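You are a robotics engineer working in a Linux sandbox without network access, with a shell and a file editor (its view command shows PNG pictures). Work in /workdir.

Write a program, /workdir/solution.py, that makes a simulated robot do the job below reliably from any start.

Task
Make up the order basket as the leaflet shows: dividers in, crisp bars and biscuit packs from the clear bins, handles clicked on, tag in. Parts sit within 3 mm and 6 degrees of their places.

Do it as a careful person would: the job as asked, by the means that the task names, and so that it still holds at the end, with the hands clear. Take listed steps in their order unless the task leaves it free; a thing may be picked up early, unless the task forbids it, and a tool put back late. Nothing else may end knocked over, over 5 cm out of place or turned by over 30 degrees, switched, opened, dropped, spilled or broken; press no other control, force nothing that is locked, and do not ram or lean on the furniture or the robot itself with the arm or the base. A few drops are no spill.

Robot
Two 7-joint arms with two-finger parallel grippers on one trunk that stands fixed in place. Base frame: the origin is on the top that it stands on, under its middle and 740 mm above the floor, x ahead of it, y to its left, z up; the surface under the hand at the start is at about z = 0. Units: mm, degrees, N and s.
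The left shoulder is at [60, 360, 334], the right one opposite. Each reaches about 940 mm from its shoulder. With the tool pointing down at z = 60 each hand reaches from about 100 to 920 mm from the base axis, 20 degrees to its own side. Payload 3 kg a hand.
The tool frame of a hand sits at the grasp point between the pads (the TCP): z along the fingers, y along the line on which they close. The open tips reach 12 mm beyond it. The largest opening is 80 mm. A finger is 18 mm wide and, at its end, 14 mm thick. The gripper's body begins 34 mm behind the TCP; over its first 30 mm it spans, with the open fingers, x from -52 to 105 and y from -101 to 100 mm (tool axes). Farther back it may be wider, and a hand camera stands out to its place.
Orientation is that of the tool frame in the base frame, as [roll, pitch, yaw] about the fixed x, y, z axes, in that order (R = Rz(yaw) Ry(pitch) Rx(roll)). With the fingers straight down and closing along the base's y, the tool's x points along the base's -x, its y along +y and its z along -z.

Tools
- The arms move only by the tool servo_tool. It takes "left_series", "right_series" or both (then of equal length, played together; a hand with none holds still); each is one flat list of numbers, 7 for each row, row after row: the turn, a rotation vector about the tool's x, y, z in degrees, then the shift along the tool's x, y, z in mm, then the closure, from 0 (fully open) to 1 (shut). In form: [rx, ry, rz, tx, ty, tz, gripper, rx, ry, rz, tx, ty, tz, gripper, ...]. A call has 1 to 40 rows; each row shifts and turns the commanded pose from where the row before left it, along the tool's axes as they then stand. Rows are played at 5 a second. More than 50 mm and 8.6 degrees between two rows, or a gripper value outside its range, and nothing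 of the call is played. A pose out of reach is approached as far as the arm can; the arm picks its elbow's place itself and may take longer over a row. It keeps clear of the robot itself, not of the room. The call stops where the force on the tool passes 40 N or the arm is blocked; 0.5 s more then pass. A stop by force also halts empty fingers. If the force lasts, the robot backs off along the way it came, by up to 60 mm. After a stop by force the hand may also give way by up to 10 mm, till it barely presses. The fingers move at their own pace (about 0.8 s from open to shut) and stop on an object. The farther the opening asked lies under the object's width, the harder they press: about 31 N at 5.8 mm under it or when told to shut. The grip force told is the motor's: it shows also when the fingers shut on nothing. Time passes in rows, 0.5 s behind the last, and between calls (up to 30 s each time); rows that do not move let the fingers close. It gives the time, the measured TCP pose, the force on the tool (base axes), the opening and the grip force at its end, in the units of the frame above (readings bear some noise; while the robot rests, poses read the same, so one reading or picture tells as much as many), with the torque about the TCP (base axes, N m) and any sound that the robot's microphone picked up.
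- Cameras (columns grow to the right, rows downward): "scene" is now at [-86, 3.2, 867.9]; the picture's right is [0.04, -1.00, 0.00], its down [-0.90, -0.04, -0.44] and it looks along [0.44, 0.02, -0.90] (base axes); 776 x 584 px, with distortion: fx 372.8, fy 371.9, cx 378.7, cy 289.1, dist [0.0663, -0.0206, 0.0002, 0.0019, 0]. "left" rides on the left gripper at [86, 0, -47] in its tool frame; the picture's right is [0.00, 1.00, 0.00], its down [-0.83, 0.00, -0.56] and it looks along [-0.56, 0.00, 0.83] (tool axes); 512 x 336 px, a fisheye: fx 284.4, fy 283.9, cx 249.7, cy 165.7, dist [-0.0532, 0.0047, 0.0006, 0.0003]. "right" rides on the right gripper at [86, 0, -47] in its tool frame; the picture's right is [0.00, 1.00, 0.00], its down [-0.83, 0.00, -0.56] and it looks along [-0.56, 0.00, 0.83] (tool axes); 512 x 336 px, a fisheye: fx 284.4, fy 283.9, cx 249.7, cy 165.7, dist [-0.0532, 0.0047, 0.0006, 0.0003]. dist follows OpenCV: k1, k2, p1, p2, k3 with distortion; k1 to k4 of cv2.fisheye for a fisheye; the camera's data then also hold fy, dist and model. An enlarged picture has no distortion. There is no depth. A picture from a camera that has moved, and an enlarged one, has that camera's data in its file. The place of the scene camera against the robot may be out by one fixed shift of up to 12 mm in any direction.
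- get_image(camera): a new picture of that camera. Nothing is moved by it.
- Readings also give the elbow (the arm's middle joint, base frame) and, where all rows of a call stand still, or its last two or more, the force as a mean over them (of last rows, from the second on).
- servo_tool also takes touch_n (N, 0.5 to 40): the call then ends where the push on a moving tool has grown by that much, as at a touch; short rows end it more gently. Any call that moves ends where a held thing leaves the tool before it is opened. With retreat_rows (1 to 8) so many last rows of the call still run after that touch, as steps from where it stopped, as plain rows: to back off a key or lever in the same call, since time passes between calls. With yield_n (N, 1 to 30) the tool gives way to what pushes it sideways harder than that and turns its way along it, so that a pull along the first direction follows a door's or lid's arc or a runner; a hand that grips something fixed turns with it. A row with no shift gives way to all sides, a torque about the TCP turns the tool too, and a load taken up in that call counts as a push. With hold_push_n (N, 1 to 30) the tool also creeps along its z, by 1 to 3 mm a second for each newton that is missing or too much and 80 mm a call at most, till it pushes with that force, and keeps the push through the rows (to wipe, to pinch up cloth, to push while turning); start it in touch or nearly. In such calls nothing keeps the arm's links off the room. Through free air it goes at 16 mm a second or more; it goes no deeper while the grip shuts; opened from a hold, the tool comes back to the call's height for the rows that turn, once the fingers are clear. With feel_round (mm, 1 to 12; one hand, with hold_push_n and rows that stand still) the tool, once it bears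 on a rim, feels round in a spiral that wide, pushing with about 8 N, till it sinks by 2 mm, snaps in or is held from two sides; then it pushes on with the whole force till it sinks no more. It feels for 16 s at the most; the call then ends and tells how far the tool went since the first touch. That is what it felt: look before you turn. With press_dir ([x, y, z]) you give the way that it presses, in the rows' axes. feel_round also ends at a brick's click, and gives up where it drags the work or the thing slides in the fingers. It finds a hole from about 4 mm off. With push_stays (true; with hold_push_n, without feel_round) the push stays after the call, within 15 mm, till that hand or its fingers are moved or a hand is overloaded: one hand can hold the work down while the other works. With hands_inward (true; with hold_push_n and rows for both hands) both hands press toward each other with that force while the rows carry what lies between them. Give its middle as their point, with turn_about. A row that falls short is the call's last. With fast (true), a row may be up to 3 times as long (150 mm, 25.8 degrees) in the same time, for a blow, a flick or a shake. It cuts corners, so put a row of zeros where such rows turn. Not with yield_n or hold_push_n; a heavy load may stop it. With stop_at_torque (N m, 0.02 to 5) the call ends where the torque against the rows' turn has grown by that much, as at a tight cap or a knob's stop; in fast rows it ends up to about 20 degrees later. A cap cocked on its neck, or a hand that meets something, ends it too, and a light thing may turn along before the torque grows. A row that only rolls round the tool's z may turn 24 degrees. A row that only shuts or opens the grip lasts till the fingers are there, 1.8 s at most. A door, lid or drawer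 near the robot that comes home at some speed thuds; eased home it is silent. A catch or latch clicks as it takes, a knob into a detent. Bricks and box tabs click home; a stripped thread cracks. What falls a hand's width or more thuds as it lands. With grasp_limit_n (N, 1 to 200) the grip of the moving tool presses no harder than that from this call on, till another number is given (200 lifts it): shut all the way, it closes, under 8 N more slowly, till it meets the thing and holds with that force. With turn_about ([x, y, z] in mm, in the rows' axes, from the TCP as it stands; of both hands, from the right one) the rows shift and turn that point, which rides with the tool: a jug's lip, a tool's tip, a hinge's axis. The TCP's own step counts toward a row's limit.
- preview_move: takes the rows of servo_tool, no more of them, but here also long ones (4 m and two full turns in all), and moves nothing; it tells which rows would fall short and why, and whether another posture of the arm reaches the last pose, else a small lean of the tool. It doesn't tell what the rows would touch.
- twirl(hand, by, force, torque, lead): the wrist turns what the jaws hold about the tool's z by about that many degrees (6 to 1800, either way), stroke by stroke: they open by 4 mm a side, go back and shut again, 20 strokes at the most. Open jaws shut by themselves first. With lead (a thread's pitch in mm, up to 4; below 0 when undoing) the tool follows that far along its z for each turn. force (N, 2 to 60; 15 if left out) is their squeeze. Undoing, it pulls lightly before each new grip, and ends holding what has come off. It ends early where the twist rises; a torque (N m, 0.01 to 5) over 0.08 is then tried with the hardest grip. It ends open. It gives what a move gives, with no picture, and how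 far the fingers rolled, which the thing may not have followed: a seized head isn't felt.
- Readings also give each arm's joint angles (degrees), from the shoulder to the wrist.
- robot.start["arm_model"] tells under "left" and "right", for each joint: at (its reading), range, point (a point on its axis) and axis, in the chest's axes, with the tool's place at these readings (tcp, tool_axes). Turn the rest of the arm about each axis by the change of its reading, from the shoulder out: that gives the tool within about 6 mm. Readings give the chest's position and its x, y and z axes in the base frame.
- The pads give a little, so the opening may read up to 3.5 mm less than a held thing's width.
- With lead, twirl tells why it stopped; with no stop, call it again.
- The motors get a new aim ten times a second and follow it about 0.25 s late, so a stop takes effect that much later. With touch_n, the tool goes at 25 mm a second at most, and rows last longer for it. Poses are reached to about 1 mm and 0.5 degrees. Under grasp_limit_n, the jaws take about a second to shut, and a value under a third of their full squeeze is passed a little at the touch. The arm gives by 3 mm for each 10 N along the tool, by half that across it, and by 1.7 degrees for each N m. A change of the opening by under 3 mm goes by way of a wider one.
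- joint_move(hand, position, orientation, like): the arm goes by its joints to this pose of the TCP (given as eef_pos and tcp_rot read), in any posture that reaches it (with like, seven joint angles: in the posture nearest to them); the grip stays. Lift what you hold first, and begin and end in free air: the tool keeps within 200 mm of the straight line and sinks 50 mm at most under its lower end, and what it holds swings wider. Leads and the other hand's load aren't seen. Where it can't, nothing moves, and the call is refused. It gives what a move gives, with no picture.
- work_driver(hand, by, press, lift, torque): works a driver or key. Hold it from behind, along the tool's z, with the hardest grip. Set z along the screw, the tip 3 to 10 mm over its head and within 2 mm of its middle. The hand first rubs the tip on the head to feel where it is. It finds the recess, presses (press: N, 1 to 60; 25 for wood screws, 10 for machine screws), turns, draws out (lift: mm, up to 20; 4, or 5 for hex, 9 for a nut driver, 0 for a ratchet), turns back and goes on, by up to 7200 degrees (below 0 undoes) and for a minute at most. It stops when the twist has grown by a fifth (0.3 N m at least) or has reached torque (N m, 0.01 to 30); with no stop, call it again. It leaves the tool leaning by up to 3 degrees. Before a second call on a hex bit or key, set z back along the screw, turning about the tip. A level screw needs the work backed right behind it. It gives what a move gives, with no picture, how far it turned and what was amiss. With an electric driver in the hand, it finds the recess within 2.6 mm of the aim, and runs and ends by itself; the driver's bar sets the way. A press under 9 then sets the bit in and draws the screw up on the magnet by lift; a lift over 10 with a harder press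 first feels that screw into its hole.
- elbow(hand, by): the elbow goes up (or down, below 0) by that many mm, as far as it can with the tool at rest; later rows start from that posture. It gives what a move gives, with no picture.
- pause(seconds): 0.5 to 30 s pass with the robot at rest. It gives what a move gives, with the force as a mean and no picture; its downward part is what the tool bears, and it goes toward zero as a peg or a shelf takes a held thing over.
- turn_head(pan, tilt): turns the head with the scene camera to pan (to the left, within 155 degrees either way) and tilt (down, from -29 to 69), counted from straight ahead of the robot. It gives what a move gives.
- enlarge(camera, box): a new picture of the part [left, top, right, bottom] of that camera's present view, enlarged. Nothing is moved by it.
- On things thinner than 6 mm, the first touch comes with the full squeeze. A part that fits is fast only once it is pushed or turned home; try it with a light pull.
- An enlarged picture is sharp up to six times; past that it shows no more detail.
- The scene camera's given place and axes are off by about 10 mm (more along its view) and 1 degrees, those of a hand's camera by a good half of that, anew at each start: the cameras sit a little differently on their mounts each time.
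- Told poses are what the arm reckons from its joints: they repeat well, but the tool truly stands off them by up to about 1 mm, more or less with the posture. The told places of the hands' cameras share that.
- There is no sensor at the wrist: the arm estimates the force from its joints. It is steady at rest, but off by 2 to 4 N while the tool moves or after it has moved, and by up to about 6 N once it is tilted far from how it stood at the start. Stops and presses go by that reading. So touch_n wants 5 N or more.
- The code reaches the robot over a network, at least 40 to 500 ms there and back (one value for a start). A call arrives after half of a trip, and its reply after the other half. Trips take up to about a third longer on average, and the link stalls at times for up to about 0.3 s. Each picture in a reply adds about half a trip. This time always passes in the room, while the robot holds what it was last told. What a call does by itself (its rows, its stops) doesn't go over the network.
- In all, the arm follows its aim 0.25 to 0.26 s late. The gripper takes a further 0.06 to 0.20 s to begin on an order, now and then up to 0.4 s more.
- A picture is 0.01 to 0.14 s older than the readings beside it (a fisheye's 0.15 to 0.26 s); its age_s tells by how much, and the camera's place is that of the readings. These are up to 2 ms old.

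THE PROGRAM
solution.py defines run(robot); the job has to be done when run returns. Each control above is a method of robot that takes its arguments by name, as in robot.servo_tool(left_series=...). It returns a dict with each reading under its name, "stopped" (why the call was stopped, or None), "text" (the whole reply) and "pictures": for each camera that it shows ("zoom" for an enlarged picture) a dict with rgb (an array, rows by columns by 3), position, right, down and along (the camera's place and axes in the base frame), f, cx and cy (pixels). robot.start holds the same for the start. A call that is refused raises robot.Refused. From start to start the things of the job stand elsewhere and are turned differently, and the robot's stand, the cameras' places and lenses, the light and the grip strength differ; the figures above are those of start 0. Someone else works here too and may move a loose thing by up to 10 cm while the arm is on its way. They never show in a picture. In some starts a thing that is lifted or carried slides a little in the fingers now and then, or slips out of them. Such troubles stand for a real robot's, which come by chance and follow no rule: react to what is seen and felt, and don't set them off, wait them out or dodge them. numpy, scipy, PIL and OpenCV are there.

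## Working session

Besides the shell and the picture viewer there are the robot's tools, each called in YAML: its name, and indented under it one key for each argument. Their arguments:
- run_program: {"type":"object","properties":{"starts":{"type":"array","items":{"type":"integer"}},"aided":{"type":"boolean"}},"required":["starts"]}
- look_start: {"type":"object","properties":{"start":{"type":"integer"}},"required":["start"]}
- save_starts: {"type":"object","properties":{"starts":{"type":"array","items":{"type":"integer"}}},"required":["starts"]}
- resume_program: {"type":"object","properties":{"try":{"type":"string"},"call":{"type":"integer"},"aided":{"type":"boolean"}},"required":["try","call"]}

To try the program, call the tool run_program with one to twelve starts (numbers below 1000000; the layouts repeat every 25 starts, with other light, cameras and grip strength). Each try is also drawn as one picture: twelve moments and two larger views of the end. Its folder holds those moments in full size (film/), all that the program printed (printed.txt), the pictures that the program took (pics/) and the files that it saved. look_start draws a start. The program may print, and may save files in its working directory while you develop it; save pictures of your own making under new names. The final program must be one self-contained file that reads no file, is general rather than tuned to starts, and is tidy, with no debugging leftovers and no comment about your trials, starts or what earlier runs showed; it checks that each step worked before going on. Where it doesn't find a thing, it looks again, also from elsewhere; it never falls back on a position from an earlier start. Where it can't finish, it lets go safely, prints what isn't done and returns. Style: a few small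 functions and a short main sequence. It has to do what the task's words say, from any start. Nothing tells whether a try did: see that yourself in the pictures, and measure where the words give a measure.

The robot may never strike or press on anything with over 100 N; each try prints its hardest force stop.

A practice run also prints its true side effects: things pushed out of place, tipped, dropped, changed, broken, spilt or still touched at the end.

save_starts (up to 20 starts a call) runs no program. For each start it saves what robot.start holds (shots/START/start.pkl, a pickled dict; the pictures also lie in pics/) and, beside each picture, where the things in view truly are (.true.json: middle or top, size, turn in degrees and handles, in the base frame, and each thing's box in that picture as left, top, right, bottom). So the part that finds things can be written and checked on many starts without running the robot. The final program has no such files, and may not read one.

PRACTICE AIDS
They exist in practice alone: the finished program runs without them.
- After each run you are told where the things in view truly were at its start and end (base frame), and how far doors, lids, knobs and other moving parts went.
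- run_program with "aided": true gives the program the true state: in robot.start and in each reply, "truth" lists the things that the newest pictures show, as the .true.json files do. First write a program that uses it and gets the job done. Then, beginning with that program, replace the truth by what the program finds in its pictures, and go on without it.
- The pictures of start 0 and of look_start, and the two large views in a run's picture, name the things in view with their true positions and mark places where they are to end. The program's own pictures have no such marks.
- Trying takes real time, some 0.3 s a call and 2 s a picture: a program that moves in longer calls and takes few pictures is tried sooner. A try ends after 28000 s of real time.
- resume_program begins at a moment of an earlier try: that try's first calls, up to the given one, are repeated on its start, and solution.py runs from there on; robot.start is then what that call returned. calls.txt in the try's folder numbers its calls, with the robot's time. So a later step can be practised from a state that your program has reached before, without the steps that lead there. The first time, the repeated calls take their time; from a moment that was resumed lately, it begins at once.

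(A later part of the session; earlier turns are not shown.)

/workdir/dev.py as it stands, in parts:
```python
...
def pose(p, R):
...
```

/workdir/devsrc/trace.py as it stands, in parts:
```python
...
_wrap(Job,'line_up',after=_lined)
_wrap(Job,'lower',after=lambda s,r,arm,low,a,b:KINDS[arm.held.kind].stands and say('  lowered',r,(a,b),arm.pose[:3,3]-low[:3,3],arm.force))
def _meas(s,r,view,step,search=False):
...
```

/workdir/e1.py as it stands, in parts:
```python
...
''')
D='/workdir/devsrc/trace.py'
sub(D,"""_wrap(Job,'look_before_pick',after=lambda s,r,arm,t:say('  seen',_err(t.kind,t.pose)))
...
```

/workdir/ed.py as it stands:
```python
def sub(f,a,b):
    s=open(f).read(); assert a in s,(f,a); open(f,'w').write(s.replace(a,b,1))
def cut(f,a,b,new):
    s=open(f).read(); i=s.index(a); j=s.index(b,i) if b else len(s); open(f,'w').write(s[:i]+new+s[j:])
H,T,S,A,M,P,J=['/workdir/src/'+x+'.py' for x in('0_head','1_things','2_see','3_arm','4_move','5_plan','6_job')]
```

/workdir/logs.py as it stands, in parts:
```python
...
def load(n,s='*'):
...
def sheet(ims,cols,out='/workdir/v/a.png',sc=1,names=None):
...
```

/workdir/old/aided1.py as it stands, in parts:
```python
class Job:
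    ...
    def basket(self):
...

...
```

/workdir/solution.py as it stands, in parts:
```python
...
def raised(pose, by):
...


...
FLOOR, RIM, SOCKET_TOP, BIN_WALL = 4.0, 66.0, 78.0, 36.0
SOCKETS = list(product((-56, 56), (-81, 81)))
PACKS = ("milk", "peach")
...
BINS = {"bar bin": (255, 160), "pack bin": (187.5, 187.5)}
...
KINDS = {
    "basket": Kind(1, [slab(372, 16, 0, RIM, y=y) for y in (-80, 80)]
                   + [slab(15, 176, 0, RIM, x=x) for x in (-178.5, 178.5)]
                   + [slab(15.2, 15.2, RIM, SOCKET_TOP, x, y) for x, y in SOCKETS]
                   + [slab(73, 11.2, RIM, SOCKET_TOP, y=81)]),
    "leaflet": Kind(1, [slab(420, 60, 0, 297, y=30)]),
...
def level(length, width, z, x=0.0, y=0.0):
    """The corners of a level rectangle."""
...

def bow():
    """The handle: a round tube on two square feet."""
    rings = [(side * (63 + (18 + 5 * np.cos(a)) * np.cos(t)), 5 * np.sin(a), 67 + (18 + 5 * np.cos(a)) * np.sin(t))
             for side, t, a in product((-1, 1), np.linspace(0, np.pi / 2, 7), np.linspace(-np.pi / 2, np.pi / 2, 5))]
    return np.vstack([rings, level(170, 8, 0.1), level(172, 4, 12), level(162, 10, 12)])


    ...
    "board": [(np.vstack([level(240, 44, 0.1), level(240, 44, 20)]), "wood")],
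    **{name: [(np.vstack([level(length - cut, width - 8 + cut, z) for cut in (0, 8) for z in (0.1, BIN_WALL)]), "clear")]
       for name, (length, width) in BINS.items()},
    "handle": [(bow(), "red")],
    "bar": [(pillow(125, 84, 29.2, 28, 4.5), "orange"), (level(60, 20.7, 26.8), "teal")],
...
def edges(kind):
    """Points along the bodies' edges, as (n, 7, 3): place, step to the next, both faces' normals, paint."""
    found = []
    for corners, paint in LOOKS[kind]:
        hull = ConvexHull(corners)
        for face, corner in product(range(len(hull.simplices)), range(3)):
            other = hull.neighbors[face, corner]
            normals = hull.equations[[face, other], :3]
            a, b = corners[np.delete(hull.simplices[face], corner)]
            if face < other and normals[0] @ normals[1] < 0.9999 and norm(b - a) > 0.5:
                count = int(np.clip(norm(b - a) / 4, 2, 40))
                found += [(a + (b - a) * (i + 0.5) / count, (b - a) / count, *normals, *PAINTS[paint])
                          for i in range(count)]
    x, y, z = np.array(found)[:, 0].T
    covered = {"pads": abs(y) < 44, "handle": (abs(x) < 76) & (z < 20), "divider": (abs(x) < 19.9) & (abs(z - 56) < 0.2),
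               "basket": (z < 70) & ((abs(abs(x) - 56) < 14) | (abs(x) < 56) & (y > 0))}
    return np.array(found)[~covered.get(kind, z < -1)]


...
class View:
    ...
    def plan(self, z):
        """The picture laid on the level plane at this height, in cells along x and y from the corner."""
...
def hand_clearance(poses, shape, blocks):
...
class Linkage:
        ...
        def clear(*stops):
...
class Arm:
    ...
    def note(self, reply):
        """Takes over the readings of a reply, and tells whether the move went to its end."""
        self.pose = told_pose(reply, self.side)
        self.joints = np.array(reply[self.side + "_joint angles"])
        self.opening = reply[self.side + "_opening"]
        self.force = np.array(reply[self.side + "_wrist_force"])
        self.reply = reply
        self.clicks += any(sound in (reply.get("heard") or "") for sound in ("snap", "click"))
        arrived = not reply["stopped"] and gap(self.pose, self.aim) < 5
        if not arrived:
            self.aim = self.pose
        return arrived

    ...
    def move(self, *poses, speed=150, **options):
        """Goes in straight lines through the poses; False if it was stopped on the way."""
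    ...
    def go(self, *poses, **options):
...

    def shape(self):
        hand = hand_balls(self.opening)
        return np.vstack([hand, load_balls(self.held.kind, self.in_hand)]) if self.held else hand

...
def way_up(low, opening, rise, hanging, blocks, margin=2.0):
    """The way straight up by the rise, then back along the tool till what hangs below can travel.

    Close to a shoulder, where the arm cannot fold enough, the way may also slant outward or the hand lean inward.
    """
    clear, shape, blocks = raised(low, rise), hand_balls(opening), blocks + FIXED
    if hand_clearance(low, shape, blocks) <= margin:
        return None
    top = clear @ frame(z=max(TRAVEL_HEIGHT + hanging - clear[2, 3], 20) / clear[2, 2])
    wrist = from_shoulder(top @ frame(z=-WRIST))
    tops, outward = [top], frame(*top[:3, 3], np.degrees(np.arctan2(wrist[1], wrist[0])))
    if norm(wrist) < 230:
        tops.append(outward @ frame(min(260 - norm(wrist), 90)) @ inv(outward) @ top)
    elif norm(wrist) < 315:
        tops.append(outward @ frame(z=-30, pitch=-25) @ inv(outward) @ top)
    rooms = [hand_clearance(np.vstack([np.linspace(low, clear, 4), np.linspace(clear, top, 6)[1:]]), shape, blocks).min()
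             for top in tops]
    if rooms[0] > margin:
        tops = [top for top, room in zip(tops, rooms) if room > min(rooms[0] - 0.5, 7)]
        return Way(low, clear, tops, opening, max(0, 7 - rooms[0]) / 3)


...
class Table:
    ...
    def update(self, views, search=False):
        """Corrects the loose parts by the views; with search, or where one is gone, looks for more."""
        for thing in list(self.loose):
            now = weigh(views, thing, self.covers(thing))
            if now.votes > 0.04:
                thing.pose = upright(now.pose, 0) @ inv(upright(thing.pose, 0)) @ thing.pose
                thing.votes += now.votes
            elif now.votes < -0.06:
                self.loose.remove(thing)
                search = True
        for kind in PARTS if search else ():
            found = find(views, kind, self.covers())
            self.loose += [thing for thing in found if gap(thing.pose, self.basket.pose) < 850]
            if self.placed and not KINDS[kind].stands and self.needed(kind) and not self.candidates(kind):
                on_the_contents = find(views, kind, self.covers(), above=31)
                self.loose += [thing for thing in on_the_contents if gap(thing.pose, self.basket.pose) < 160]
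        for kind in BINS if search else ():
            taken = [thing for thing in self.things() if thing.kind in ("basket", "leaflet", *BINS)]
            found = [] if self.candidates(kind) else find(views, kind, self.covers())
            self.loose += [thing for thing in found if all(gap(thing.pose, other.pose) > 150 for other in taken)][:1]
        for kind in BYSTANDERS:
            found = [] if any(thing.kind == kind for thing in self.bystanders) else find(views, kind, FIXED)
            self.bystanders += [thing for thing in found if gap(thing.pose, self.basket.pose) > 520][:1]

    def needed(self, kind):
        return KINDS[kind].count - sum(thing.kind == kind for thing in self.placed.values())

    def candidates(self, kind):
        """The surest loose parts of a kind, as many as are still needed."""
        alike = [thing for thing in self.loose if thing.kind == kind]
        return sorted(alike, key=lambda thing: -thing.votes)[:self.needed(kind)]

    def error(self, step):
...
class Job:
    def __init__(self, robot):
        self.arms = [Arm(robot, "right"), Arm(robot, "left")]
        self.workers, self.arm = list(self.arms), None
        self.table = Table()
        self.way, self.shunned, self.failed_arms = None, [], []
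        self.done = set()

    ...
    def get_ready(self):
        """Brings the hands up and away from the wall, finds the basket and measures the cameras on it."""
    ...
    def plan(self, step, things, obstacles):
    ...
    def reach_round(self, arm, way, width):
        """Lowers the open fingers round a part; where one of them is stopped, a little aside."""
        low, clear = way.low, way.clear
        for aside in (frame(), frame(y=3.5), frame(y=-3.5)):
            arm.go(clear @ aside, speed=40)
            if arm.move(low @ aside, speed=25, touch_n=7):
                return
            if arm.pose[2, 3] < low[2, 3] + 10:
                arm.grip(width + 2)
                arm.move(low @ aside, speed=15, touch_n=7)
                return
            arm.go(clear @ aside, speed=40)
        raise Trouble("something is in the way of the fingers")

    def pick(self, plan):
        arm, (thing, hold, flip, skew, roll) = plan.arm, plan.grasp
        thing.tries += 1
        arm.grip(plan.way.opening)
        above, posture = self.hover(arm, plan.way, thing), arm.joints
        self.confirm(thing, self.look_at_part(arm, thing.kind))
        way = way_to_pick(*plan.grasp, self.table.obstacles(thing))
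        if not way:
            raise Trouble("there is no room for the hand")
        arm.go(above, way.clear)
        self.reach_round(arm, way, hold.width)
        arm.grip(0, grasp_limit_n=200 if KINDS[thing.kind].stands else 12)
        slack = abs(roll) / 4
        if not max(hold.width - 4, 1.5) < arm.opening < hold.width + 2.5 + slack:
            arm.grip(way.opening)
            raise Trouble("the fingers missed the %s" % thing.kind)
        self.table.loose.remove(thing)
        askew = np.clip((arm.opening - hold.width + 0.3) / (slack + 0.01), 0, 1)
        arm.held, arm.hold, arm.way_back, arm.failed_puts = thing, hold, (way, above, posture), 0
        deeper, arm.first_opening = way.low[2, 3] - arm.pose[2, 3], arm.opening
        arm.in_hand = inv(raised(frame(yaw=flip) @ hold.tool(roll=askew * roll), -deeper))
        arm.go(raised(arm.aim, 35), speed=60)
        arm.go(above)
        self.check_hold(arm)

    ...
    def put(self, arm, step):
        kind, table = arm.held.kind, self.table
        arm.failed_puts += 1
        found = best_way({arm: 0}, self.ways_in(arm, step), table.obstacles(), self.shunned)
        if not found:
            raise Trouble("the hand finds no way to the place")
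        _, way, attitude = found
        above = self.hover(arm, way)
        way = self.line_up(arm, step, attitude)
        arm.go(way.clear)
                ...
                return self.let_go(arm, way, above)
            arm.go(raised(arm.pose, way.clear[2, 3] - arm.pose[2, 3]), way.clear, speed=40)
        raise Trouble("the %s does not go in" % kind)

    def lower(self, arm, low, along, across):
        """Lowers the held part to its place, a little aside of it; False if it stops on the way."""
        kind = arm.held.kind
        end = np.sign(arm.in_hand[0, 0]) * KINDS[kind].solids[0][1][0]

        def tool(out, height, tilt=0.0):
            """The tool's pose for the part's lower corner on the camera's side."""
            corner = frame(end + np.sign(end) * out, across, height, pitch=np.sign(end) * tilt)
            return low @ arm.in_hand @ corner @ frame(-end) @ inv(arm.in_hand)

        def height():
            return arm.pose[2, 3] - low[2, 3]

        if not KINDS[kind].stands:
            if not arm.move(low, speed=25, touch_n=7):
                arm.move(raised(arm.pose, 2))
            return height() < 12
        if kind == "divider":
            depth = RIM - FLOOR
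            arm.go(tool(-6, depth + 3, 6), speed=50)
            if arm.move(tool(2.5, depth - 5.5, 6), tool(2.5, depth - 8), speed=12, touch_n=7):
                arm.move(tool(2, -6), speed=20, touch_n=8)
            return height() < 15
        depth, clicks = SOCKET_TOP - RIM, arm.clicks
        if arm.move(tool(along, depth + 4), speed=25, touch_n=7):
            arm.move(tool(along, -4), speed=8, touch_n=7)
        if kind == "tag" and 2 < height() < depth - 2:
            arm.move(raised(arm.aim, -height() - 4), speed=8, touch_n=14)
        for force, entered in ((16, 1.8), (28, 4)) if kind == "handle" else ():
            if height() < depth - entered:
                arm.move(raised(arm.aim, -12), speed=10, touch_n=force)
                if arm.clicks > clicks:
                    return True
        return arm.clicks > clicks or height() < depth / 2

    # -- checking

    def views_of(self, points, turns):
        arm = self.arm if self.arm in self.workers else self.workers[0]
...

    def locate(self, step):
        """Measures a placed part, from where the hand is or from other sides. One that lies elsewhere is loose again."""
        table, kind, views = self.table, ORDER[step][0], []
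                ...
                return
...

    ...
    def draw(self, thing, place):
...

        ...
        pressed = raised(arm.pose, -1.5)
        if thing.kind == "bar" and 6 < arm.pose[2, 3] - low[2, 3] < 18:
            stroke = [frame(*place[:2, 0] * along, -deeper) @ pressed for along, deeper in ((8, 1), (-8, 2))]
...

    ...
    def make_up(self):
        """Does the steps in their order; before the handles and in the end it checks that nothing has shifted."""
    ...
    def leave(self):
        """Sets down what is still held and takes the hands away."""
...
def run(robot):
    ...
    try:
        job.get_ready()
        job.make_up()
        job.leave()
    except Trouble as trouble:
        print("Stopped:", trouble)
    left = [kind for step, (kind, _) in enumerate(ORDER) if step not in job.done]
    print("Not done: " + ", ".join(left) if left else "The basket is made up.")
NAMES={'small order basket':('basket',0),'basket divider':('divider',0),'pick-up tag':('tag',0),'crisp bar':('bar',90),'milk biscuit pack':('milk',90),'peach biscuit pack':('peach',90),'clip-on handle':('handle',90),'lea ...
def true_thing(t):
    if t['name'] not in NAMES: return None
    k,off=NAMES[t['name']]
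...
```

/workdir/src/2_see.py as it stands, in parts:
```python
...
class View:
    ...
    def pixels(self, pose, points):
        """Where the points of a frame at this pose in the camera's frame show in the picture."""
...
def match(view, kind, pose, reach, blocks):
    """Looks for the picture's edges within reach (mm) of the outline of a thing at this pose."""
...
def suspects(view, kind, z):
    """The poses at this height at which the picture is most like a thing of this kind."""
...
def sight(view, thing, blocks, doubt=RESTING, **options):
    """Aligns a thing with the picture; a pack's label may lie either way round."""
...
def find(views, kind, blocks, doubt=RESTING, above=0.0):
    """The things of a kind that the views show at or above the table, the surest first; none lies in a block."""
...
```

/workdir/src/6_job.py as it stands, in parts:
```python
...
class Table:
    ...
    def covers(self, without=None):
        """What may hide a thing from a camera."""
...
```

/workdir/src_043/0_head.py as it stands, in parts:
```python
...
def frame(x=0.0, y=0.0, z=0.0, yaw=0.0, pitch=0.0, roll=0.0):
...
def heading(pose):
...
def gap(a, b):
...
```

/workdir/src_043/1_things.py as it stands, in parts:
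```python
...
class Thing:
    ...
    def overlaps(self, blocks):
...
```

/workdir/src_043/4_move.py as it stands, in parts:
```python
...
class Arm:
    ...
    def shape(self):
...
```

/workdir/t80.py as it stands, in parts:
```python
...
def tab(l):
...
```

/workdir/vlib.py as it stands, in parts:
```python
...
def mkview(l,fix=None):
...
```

```bash
cd /workdir && cat > t81.py <<'EOF'
exec(open('t80.py').read().split("if sys.argv")[0])
L=load(43,1109); ls=[l for l in L if 363<=l['n']<=451]; T=tab(ls[-1]); ims=[]
P=frame(297,-162,32,175)
for l in ls:
    v=mkview(l); m=match(v,'peach',P,1,T.covers())
    if m.shown>0.3:
        s=sight(v,Thing('peach',P),T.covers()); 
        print(l['n'],'%.2f %.2f %.2f d%.0f'%(s.shown,s.support,s.label,gap(v.pose,P)),s.pose[:3,3],round(heading(s.pose)),[p[:2,3].tolist() for p in suspects(v,'peach',33) if gap(p,P)<20])
        c=v.pixels(inv(v.pose)@P,np.zeros((1,3)))[0].astype(int); im=np.pad(pic(l)['rgb'],((60,60),(60,60),(0,0)))[c[1]:c[1]+120,c[0]:c[0]+120]
        if im.shape[:2]==(120,120): ims.append(im)
print(Thing('peach',P).overlaps(T.covers()))
sheet(ims[:8],4,sc=2.5)
EOF
rm -f v/a.png; OMP_NUM_THREADS=1 python3 t81.py
```

```text
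381 0.83 0.15 -0.24 d398 [ 294.05 -156.29   31.95] 175 [[296.0, -163.71949488664563]]
383 0.77 0.25 -0.20 d445 [ 292.11 -157.04   32.1 ] 177 [[296.0, -161.99573680554215]]
389 0.82 0.26 -0.15 d507 [ 297.06 -165.77   32.23] 173 [[280.0, -154.2378493169282]]
395 0.72 0.25 -0.11 d582 [ 293.76 -156.69   32.02] 173 []
402 0.70 0.31 -0.08 d735 [ 302.17 -166.02   32.05] 175 []
420 0.89 0.22 -0.17 d477 [ 302.89 -155.22   32.19] 176 [[292.0, -164.7039929970408]]
430 0.84 0.15 -0.21 d406 [ 294.77 -161.44   31.92] 174 [[296.0, -166.38469337480137]]
433 0.29 0.50 0.00 d440 [ 292.29 -158.15   32.12] 175 []
441 0.82 0.33 0.02 d493 [ 292.08 -163.92   32.15] 172 [[296.0, -159.34283395412888], [316.0, -163.34283395412888]]
444 0.82 0.25 -0.12 d516 [ 291.02 -162.39   32.1 ] 174 [[296.0, -158.79706198878682]]
448 0.44 0.29 0.01 d632 [ 289.79 -159.63   31.87] 173 []
True
```

View /workdir/v/a.png

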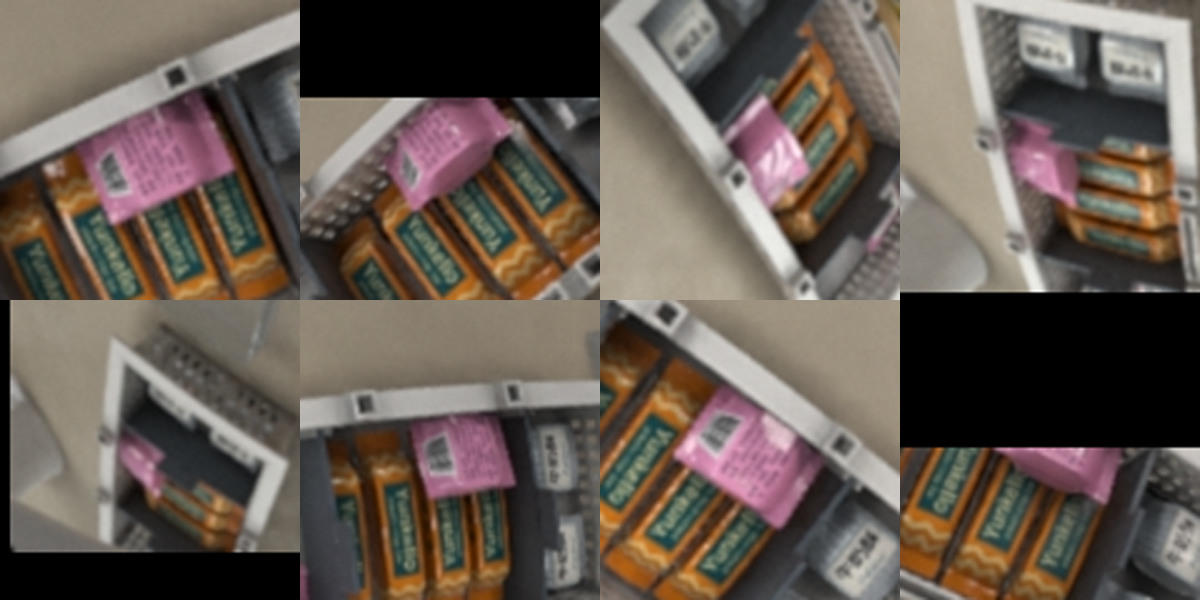

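```bash
cd /workdir && cp src_043/2_see.py src/2_see.py && cat > e81.py <<'EOF'
from ed import *
sub(J,'''            if self.placed and not KINDS[kind].stands and self.needed(kind) and not self.candidates(kind):
                on_the_contents = find(views, kind, self.covers(), above=31)
                self.loose += [thing for thing in on_the_contents if gap(thing.pose, self.basket.pose) < 160]
''','')
sub(J,'''    def needed(self, kind):
        return KINDS[kind].count - sum(thing.kind == kind for thing in self.placed.values())

    def candidates(self, kind):
        """The surest loose parts of a kind, as many as are still needed."""
        alike = [thing for thing in self.loose if thing.kind == kind]
        return sorted(alike, key=lambda thing: -thing.votes)[:self.needed(kind)]
''','''    def candidates(self, kind):
        """The surest loose parts of a kind, as many as are still needed."""
        needed = KINDS[kind].count - sum(thing.kind == kind for thing in self.placed.values())
        return sorted((thing for thing in self.loose if thing.kind == kind), key=lambda thing: -thing.votes)[:needed]
''')
sub(J,"self.workers, self.arm = list(self.arms), None","self.workers, self.arm = list(self.arms), self.arms[0]")
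sub(J,'''    try:
        job.get_ready()
        job.make_up()
        job.leave()
    except Trouble as trouble:
        print("Stopped:", trouble)
''','''    try:
        job.get_ready()
        job.make_up()
    except Trouble as trouble:
        print("Stopped:", trouble)
    try:
        job.leave()
    except Trouble as trouble:
        print("The hand could not be taken away:", trouble)
''')
sub(M,'''        self.force = np.array(reply[self.side + "_wrist_force"])
''','')
sub('/workdir/devsrc/trace.py','arm.force','np.array(arm.reply[arm.side+"_wrist_force"])')
EOF
python3 e81.py; cat build.py; python3 build.py src/[0-9]_*.py; cat > unused.py <<'EOF'
import ast,re,collections
s=open('solution.py').read(); t=ast.parse(s)
loads=collections.Counter(n.id for n in ast.walk(t) if isinstance(n,ast.Name) and isinstance(n.ctx,ast.Load))
aloads=collections.Counter(n.attr for n in ast.walk(t) if isinstance(n,ast.Attribute) and isinstance(n.ctx,ast.Load))
for n in ast.walk(t):
    if isinstance(n,(ast.FunctionDef,ast.ClassDef)) and not loads[n.name]+aloads[n.name] and not n.name.startswith('__'): print('unused def',n.name)
    if isinstance(n,(ast.Import,ast.ImportFrom)):
        for a in n.names:
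            if not loads[a.asname or a.name]: print('unused import',a.name)
    if isinstance(n,ast.Attribute) and isinstance(n.ctx,ast.Store) and not aloads[n.attr]: print('unused attr',n.attr,n.lineno)
    if isinstance(n,ast.Name) and isinstance(n.ctx,ast.Store) and not loads[n.id]+aloads[n.id] and n.id!='_': print('unused name',n.id,n.lineno)
    if isinstance(n,ast.FunctionDef):
        L={m.id for m in ast.walk(n) if isinstance(m,ast.Name) and isinstance(m.ctx,ast.Load)}
        for m in ast.walk(n):
            if isinstance(m,ast.Name) and isinstance(m.ctx,ast.Store) and m.id not in L and m.id!='_': print('unused local',n.name,m.id,m.lineno)
        for a in n.args.args:
            if a.arg not in L and a.arg!='self': print('unused arg',n.name,a.arg)
        if n.end_lineno-n.lineno>30: print('long',n.name,n.end_lineno-n.lineno)
for i,l in enumerate(s.split('\n'),1):
    if len(l)>120: print('line',i,len(l),l.strip()[:60])
print(len(s.split('\n')),'lines')
EOF
python3 unused.py
```

```text
import sys
open('/workdir/solution.py','w').write(''.join(open('/workdir/'+f).read() for f in sys.argv[1:]))
unused local suspects score 432
unused local suspects score 435
long plan_carry 34
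unused def run
unused local pick skew 1291
long lower 33
unused name score 432
unused name score 435
line 237 121 **{name: [(np.vstack([level(length - cut, width - 8 + cut, z
line 264 121 covered = {"pads": abs(y) < 44, "handle": (abs(x) < 76) & (z
line 893 121 rooms = [hand_clearance(np.vstack([np.linspace(low, clear, 4
line 1423 121 """Measures a placed part, from where the hand is or from ot
1591 lines
```

```bash
cd /workdir && cat > e82.py <<'EOF'
from ed import *
sub(S,'''    **{name: [(np.vstack([level(length - cut, width - 8 + cut, z) for cut in (0, 8) for z in (0.1, BIN_WALL)]), "clear")]
       for name, (length, width) in BINS.items()},
''','''    **{name: [(tub(*size), "clear")] for name, size in BINS.items()},
''')
sub(S,'''def bow():''','''def tub(length, width):
    """A bin, with its corners cut."""
    return np.vstack([level(length - cut, width - 8 + cut, z) for cut in (0, 8) for z in (0.1, BIN_WALL)])


def bow():''')
sub(S,'''    covered = {"pads": abs(y) < 44, "handle": (abs(x) < 76) & (z < 20), "divider": (abs(x) < 19.9) & (abs(z - 56) < 0.2),
''','''    covered = {"pads": abs(y) < 44, "handle": (abs(x) < 76) & (z < 20),
               "divider": (abs(x) < 19.9) & (abs(z - 56) < 0.2),
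''')
sub(P,'''    rooms = [hand_clearance(np.vstack([np.linspace(low, clear, 4), np.linspace(clear, top, 6)[1:]]), shape, blocks).min()
             for top in tops]
''','''    lines = [np.vstack([np.linspace(low, clear, 4), np.linspace(clear, top, 6)[1:]]) for top in tops]
    rooms = [hand_clearance(line, shape, blocks).min() for line in lines]
''')
sub(J,'''"""Measures a placed part, from where the hand is or from other sides. One that lies elsewhere is loose again."""''','''"""Measures a placed part from where the hand is or from other sides; one that lies elsewhere is loose again."""''')
sub(J,"arm, (thing, hold, flip, skew, roll) = plan.arm, plan.grasp","arm, (thing, hold, flip, _, roll) = plan.arm, plan.grasp")
cut(J,"    def lower(self, arm, low, along, across):","    # -- checking",'''    def lower(self, arm, low, along, across):
        """Lowers the held part to its place, a little aside of it; False if it stops on the way."""
        kind = arm.held.kind
        end = np.sign(arm.in_hand[0, 0]) * KINDS[kind].solids[0][1][0]

        def tool(out, height, tilt=0.0):
            """The tool's pose for the part's lower corner on the camera's side."""
            corner = frame(end + np.sign(end) * out, across, height, pitch=np.sign(end) * tilt)
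            return low @ arm.in_hand @ corner @ frame(-end) @ inv(arm.in_hand)

        if not KINDS[kind].stands:
            if not arm.move(low, speed=25, touch_n=7):
                arm.move(raised(arm.pose, 2))
            return arm.height_over(low) < 12
        if kind == "divider":
            depth = RIM - FLOOR
            arm.go(tool(-6, depth + 3, 6), speed=50)
            if arm.move(tool(2.5, depth - 5.5, 6), tool(2.5, depth - 8), speed=12, touch_n=7):
                arm.move(tool(2, -6), speed=20, touch_n=8)
            return arm.height_over(low) < 15
        clicks = arm.clicks
        if arm.move(tool(along, SOCKET_DEPTH + 4), speed=25, touch_n=7):
            arm.move(tool(along, -4), speed=8, touch_n=7)
        return self.push_home(arm, low, clicks)

    def push_home(self, arm, low, clicks):
        """Pushes a handle or the tag the rest of the way once it has entered; tells whether it is in."""
        kind = arm.held.kind
        if kind == "tag" and 2 < arm.height_over(low) < SOCKET_DEPTH - 2:
            arm.move(raised(arm.aim, -arm.height_over(low) - 4), speed=8, touch_n=14)
        for force, entered in ((16, 1.8), (28, 4)) if kind == "handle" else ():
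            if arm.height_over(low) < SOCKET_DEPTH - entered:
                arm.move(raised(arm.aim, -SOCKET_DEPTH), speed=10, touch_n=force)
                if arm.clicks > clicks:
                    return True
        return arm.clicks > clicks or arm.height_over(low) < SOCKET_DEPTH / 2

''')
sub(T,"SOCKETS = list(","SOCKET_DEPTH = SOCKET_TOP - RIM\nSOCKETS = list(")
sub(M,'''    def shape(self):''','''    def height_over(self, pose):
        return self.pose[2, 3] - pose[2, 3]

    def shape(self):''')
sub(J,"if arm.pose[2, 3] < low[2, 3] + 10:","if arm.height_over(low) < 10:")
sub(J,"deeper, arm.first_opening = way.low[2, 3] - arm.pose[2, 3], arm.opening","deeper, arm.first_opening = -arm.height_over(way.low), arm.opening")
sub(J,"raised(arm.pose, way.clear[2, 3] - arm.pose[2, 3])","raised(arm.pose, -arm.height_over(way.clear))")
sub(J,"6 < arm.pose[2, 3] - low[2, 3] < 18","6 < arm.height_over(low) < 18")
EOF
python3 e82.py && python3 build.py src/[0-9]_*.py && python3 unused.py && OMP_NUM_THREADS=1 python3 -c "
import solution as s, numpy as np
print([len(s.edges(k)) for k in s.LOOKS])
import importlib.util,subprocess
src=''.join(open(f).read() for f in sorted(__import__('glob').glob('src_043/[0-9]_*.py'))); o={'__name__':'solution'}; exec(src,o)
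print(all(np.allclose(o['edges'](k),s.edges(k)) for k in s.LOOKS))
"; cat score.py
```

```text
unused local suspects score 438
unused local suspects score 441
long plan_carry 34
unused def run
unused name score 438
unused name score 441
1602 lines
[752, 1100, 184, 224, 400, 408, 727, 330, 312, 312, 124, 234, 36]
True
"""rows: start | basket x y yaw | 2 dividers | tag | 4 bars | 2 milk | 2 peach | 2 handles (x y yaw each)"""
import sys,numpy as np
from scipy.optimize import least_squares
PL=[[(-79,0),(79,0)],[(0,81)],[(-56.25,0),(-18.75,0),(18.75,0),(56.25,0)],[(-126,34),(-126,-34)],[(126,34),(126,-34)],[(-56,0),(56,0)]]
NM=['div','tag','bar','milk','peach','handle']; OFF=[90,0,0,90,90,0]
def score(s,v):
    v=np.array(v,float).reshape(-1,3); b=v[0]; groups=np.split(v[1:],np.cumsum([len(p) for p in PL])[:-1])
    def rel(b,g):
        c,sn=np.cos(np.radians(b[2])),np.sin(np.radians(b[2])); d=g[:,:2]-b[:2]
        return np.c_[d[:,0]*c+d[:,1]*sn,-d[:,0]*sn+d[:,1]*c]
    def errs(b,k):
        r=rel(b,groups[k]); P=np.array(PL[k]); return r-P[np.linalg.norm(r[:,None]-P,axis=2).argmin(1)]
    f=least_squares(lambda x:np.r_[(x-b)/0.29,errs(x,5).ravel()/0.5,errs(x,1).ravel()/0.7,errs(x,0)[:,1]/0.8],b).x
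    out=[];worst=0;wt=0
    for k in range(6):
        e=np.linalg.norm(errs(f,k),axis=1); t=abs((groups[k][:,2]-f[2]-OFF[k]+90)%180-90); worst=max(worst,e.max()); wt=max(wt,t.max())
        out.append('%s %s'%(NM[k],'/'.join('%.1f'%x for x in e)))
    print(s,'OK ' if worst<=3 and wt<=6 else 'BAD','worst %.1f mm %.0f deg |'%(worst,wt),'  '.join(out))
if __name__=='__main__':
  for l in sys.stdin:
    if l.strip(): w=l.split(); score(w[0],w[1:])
```

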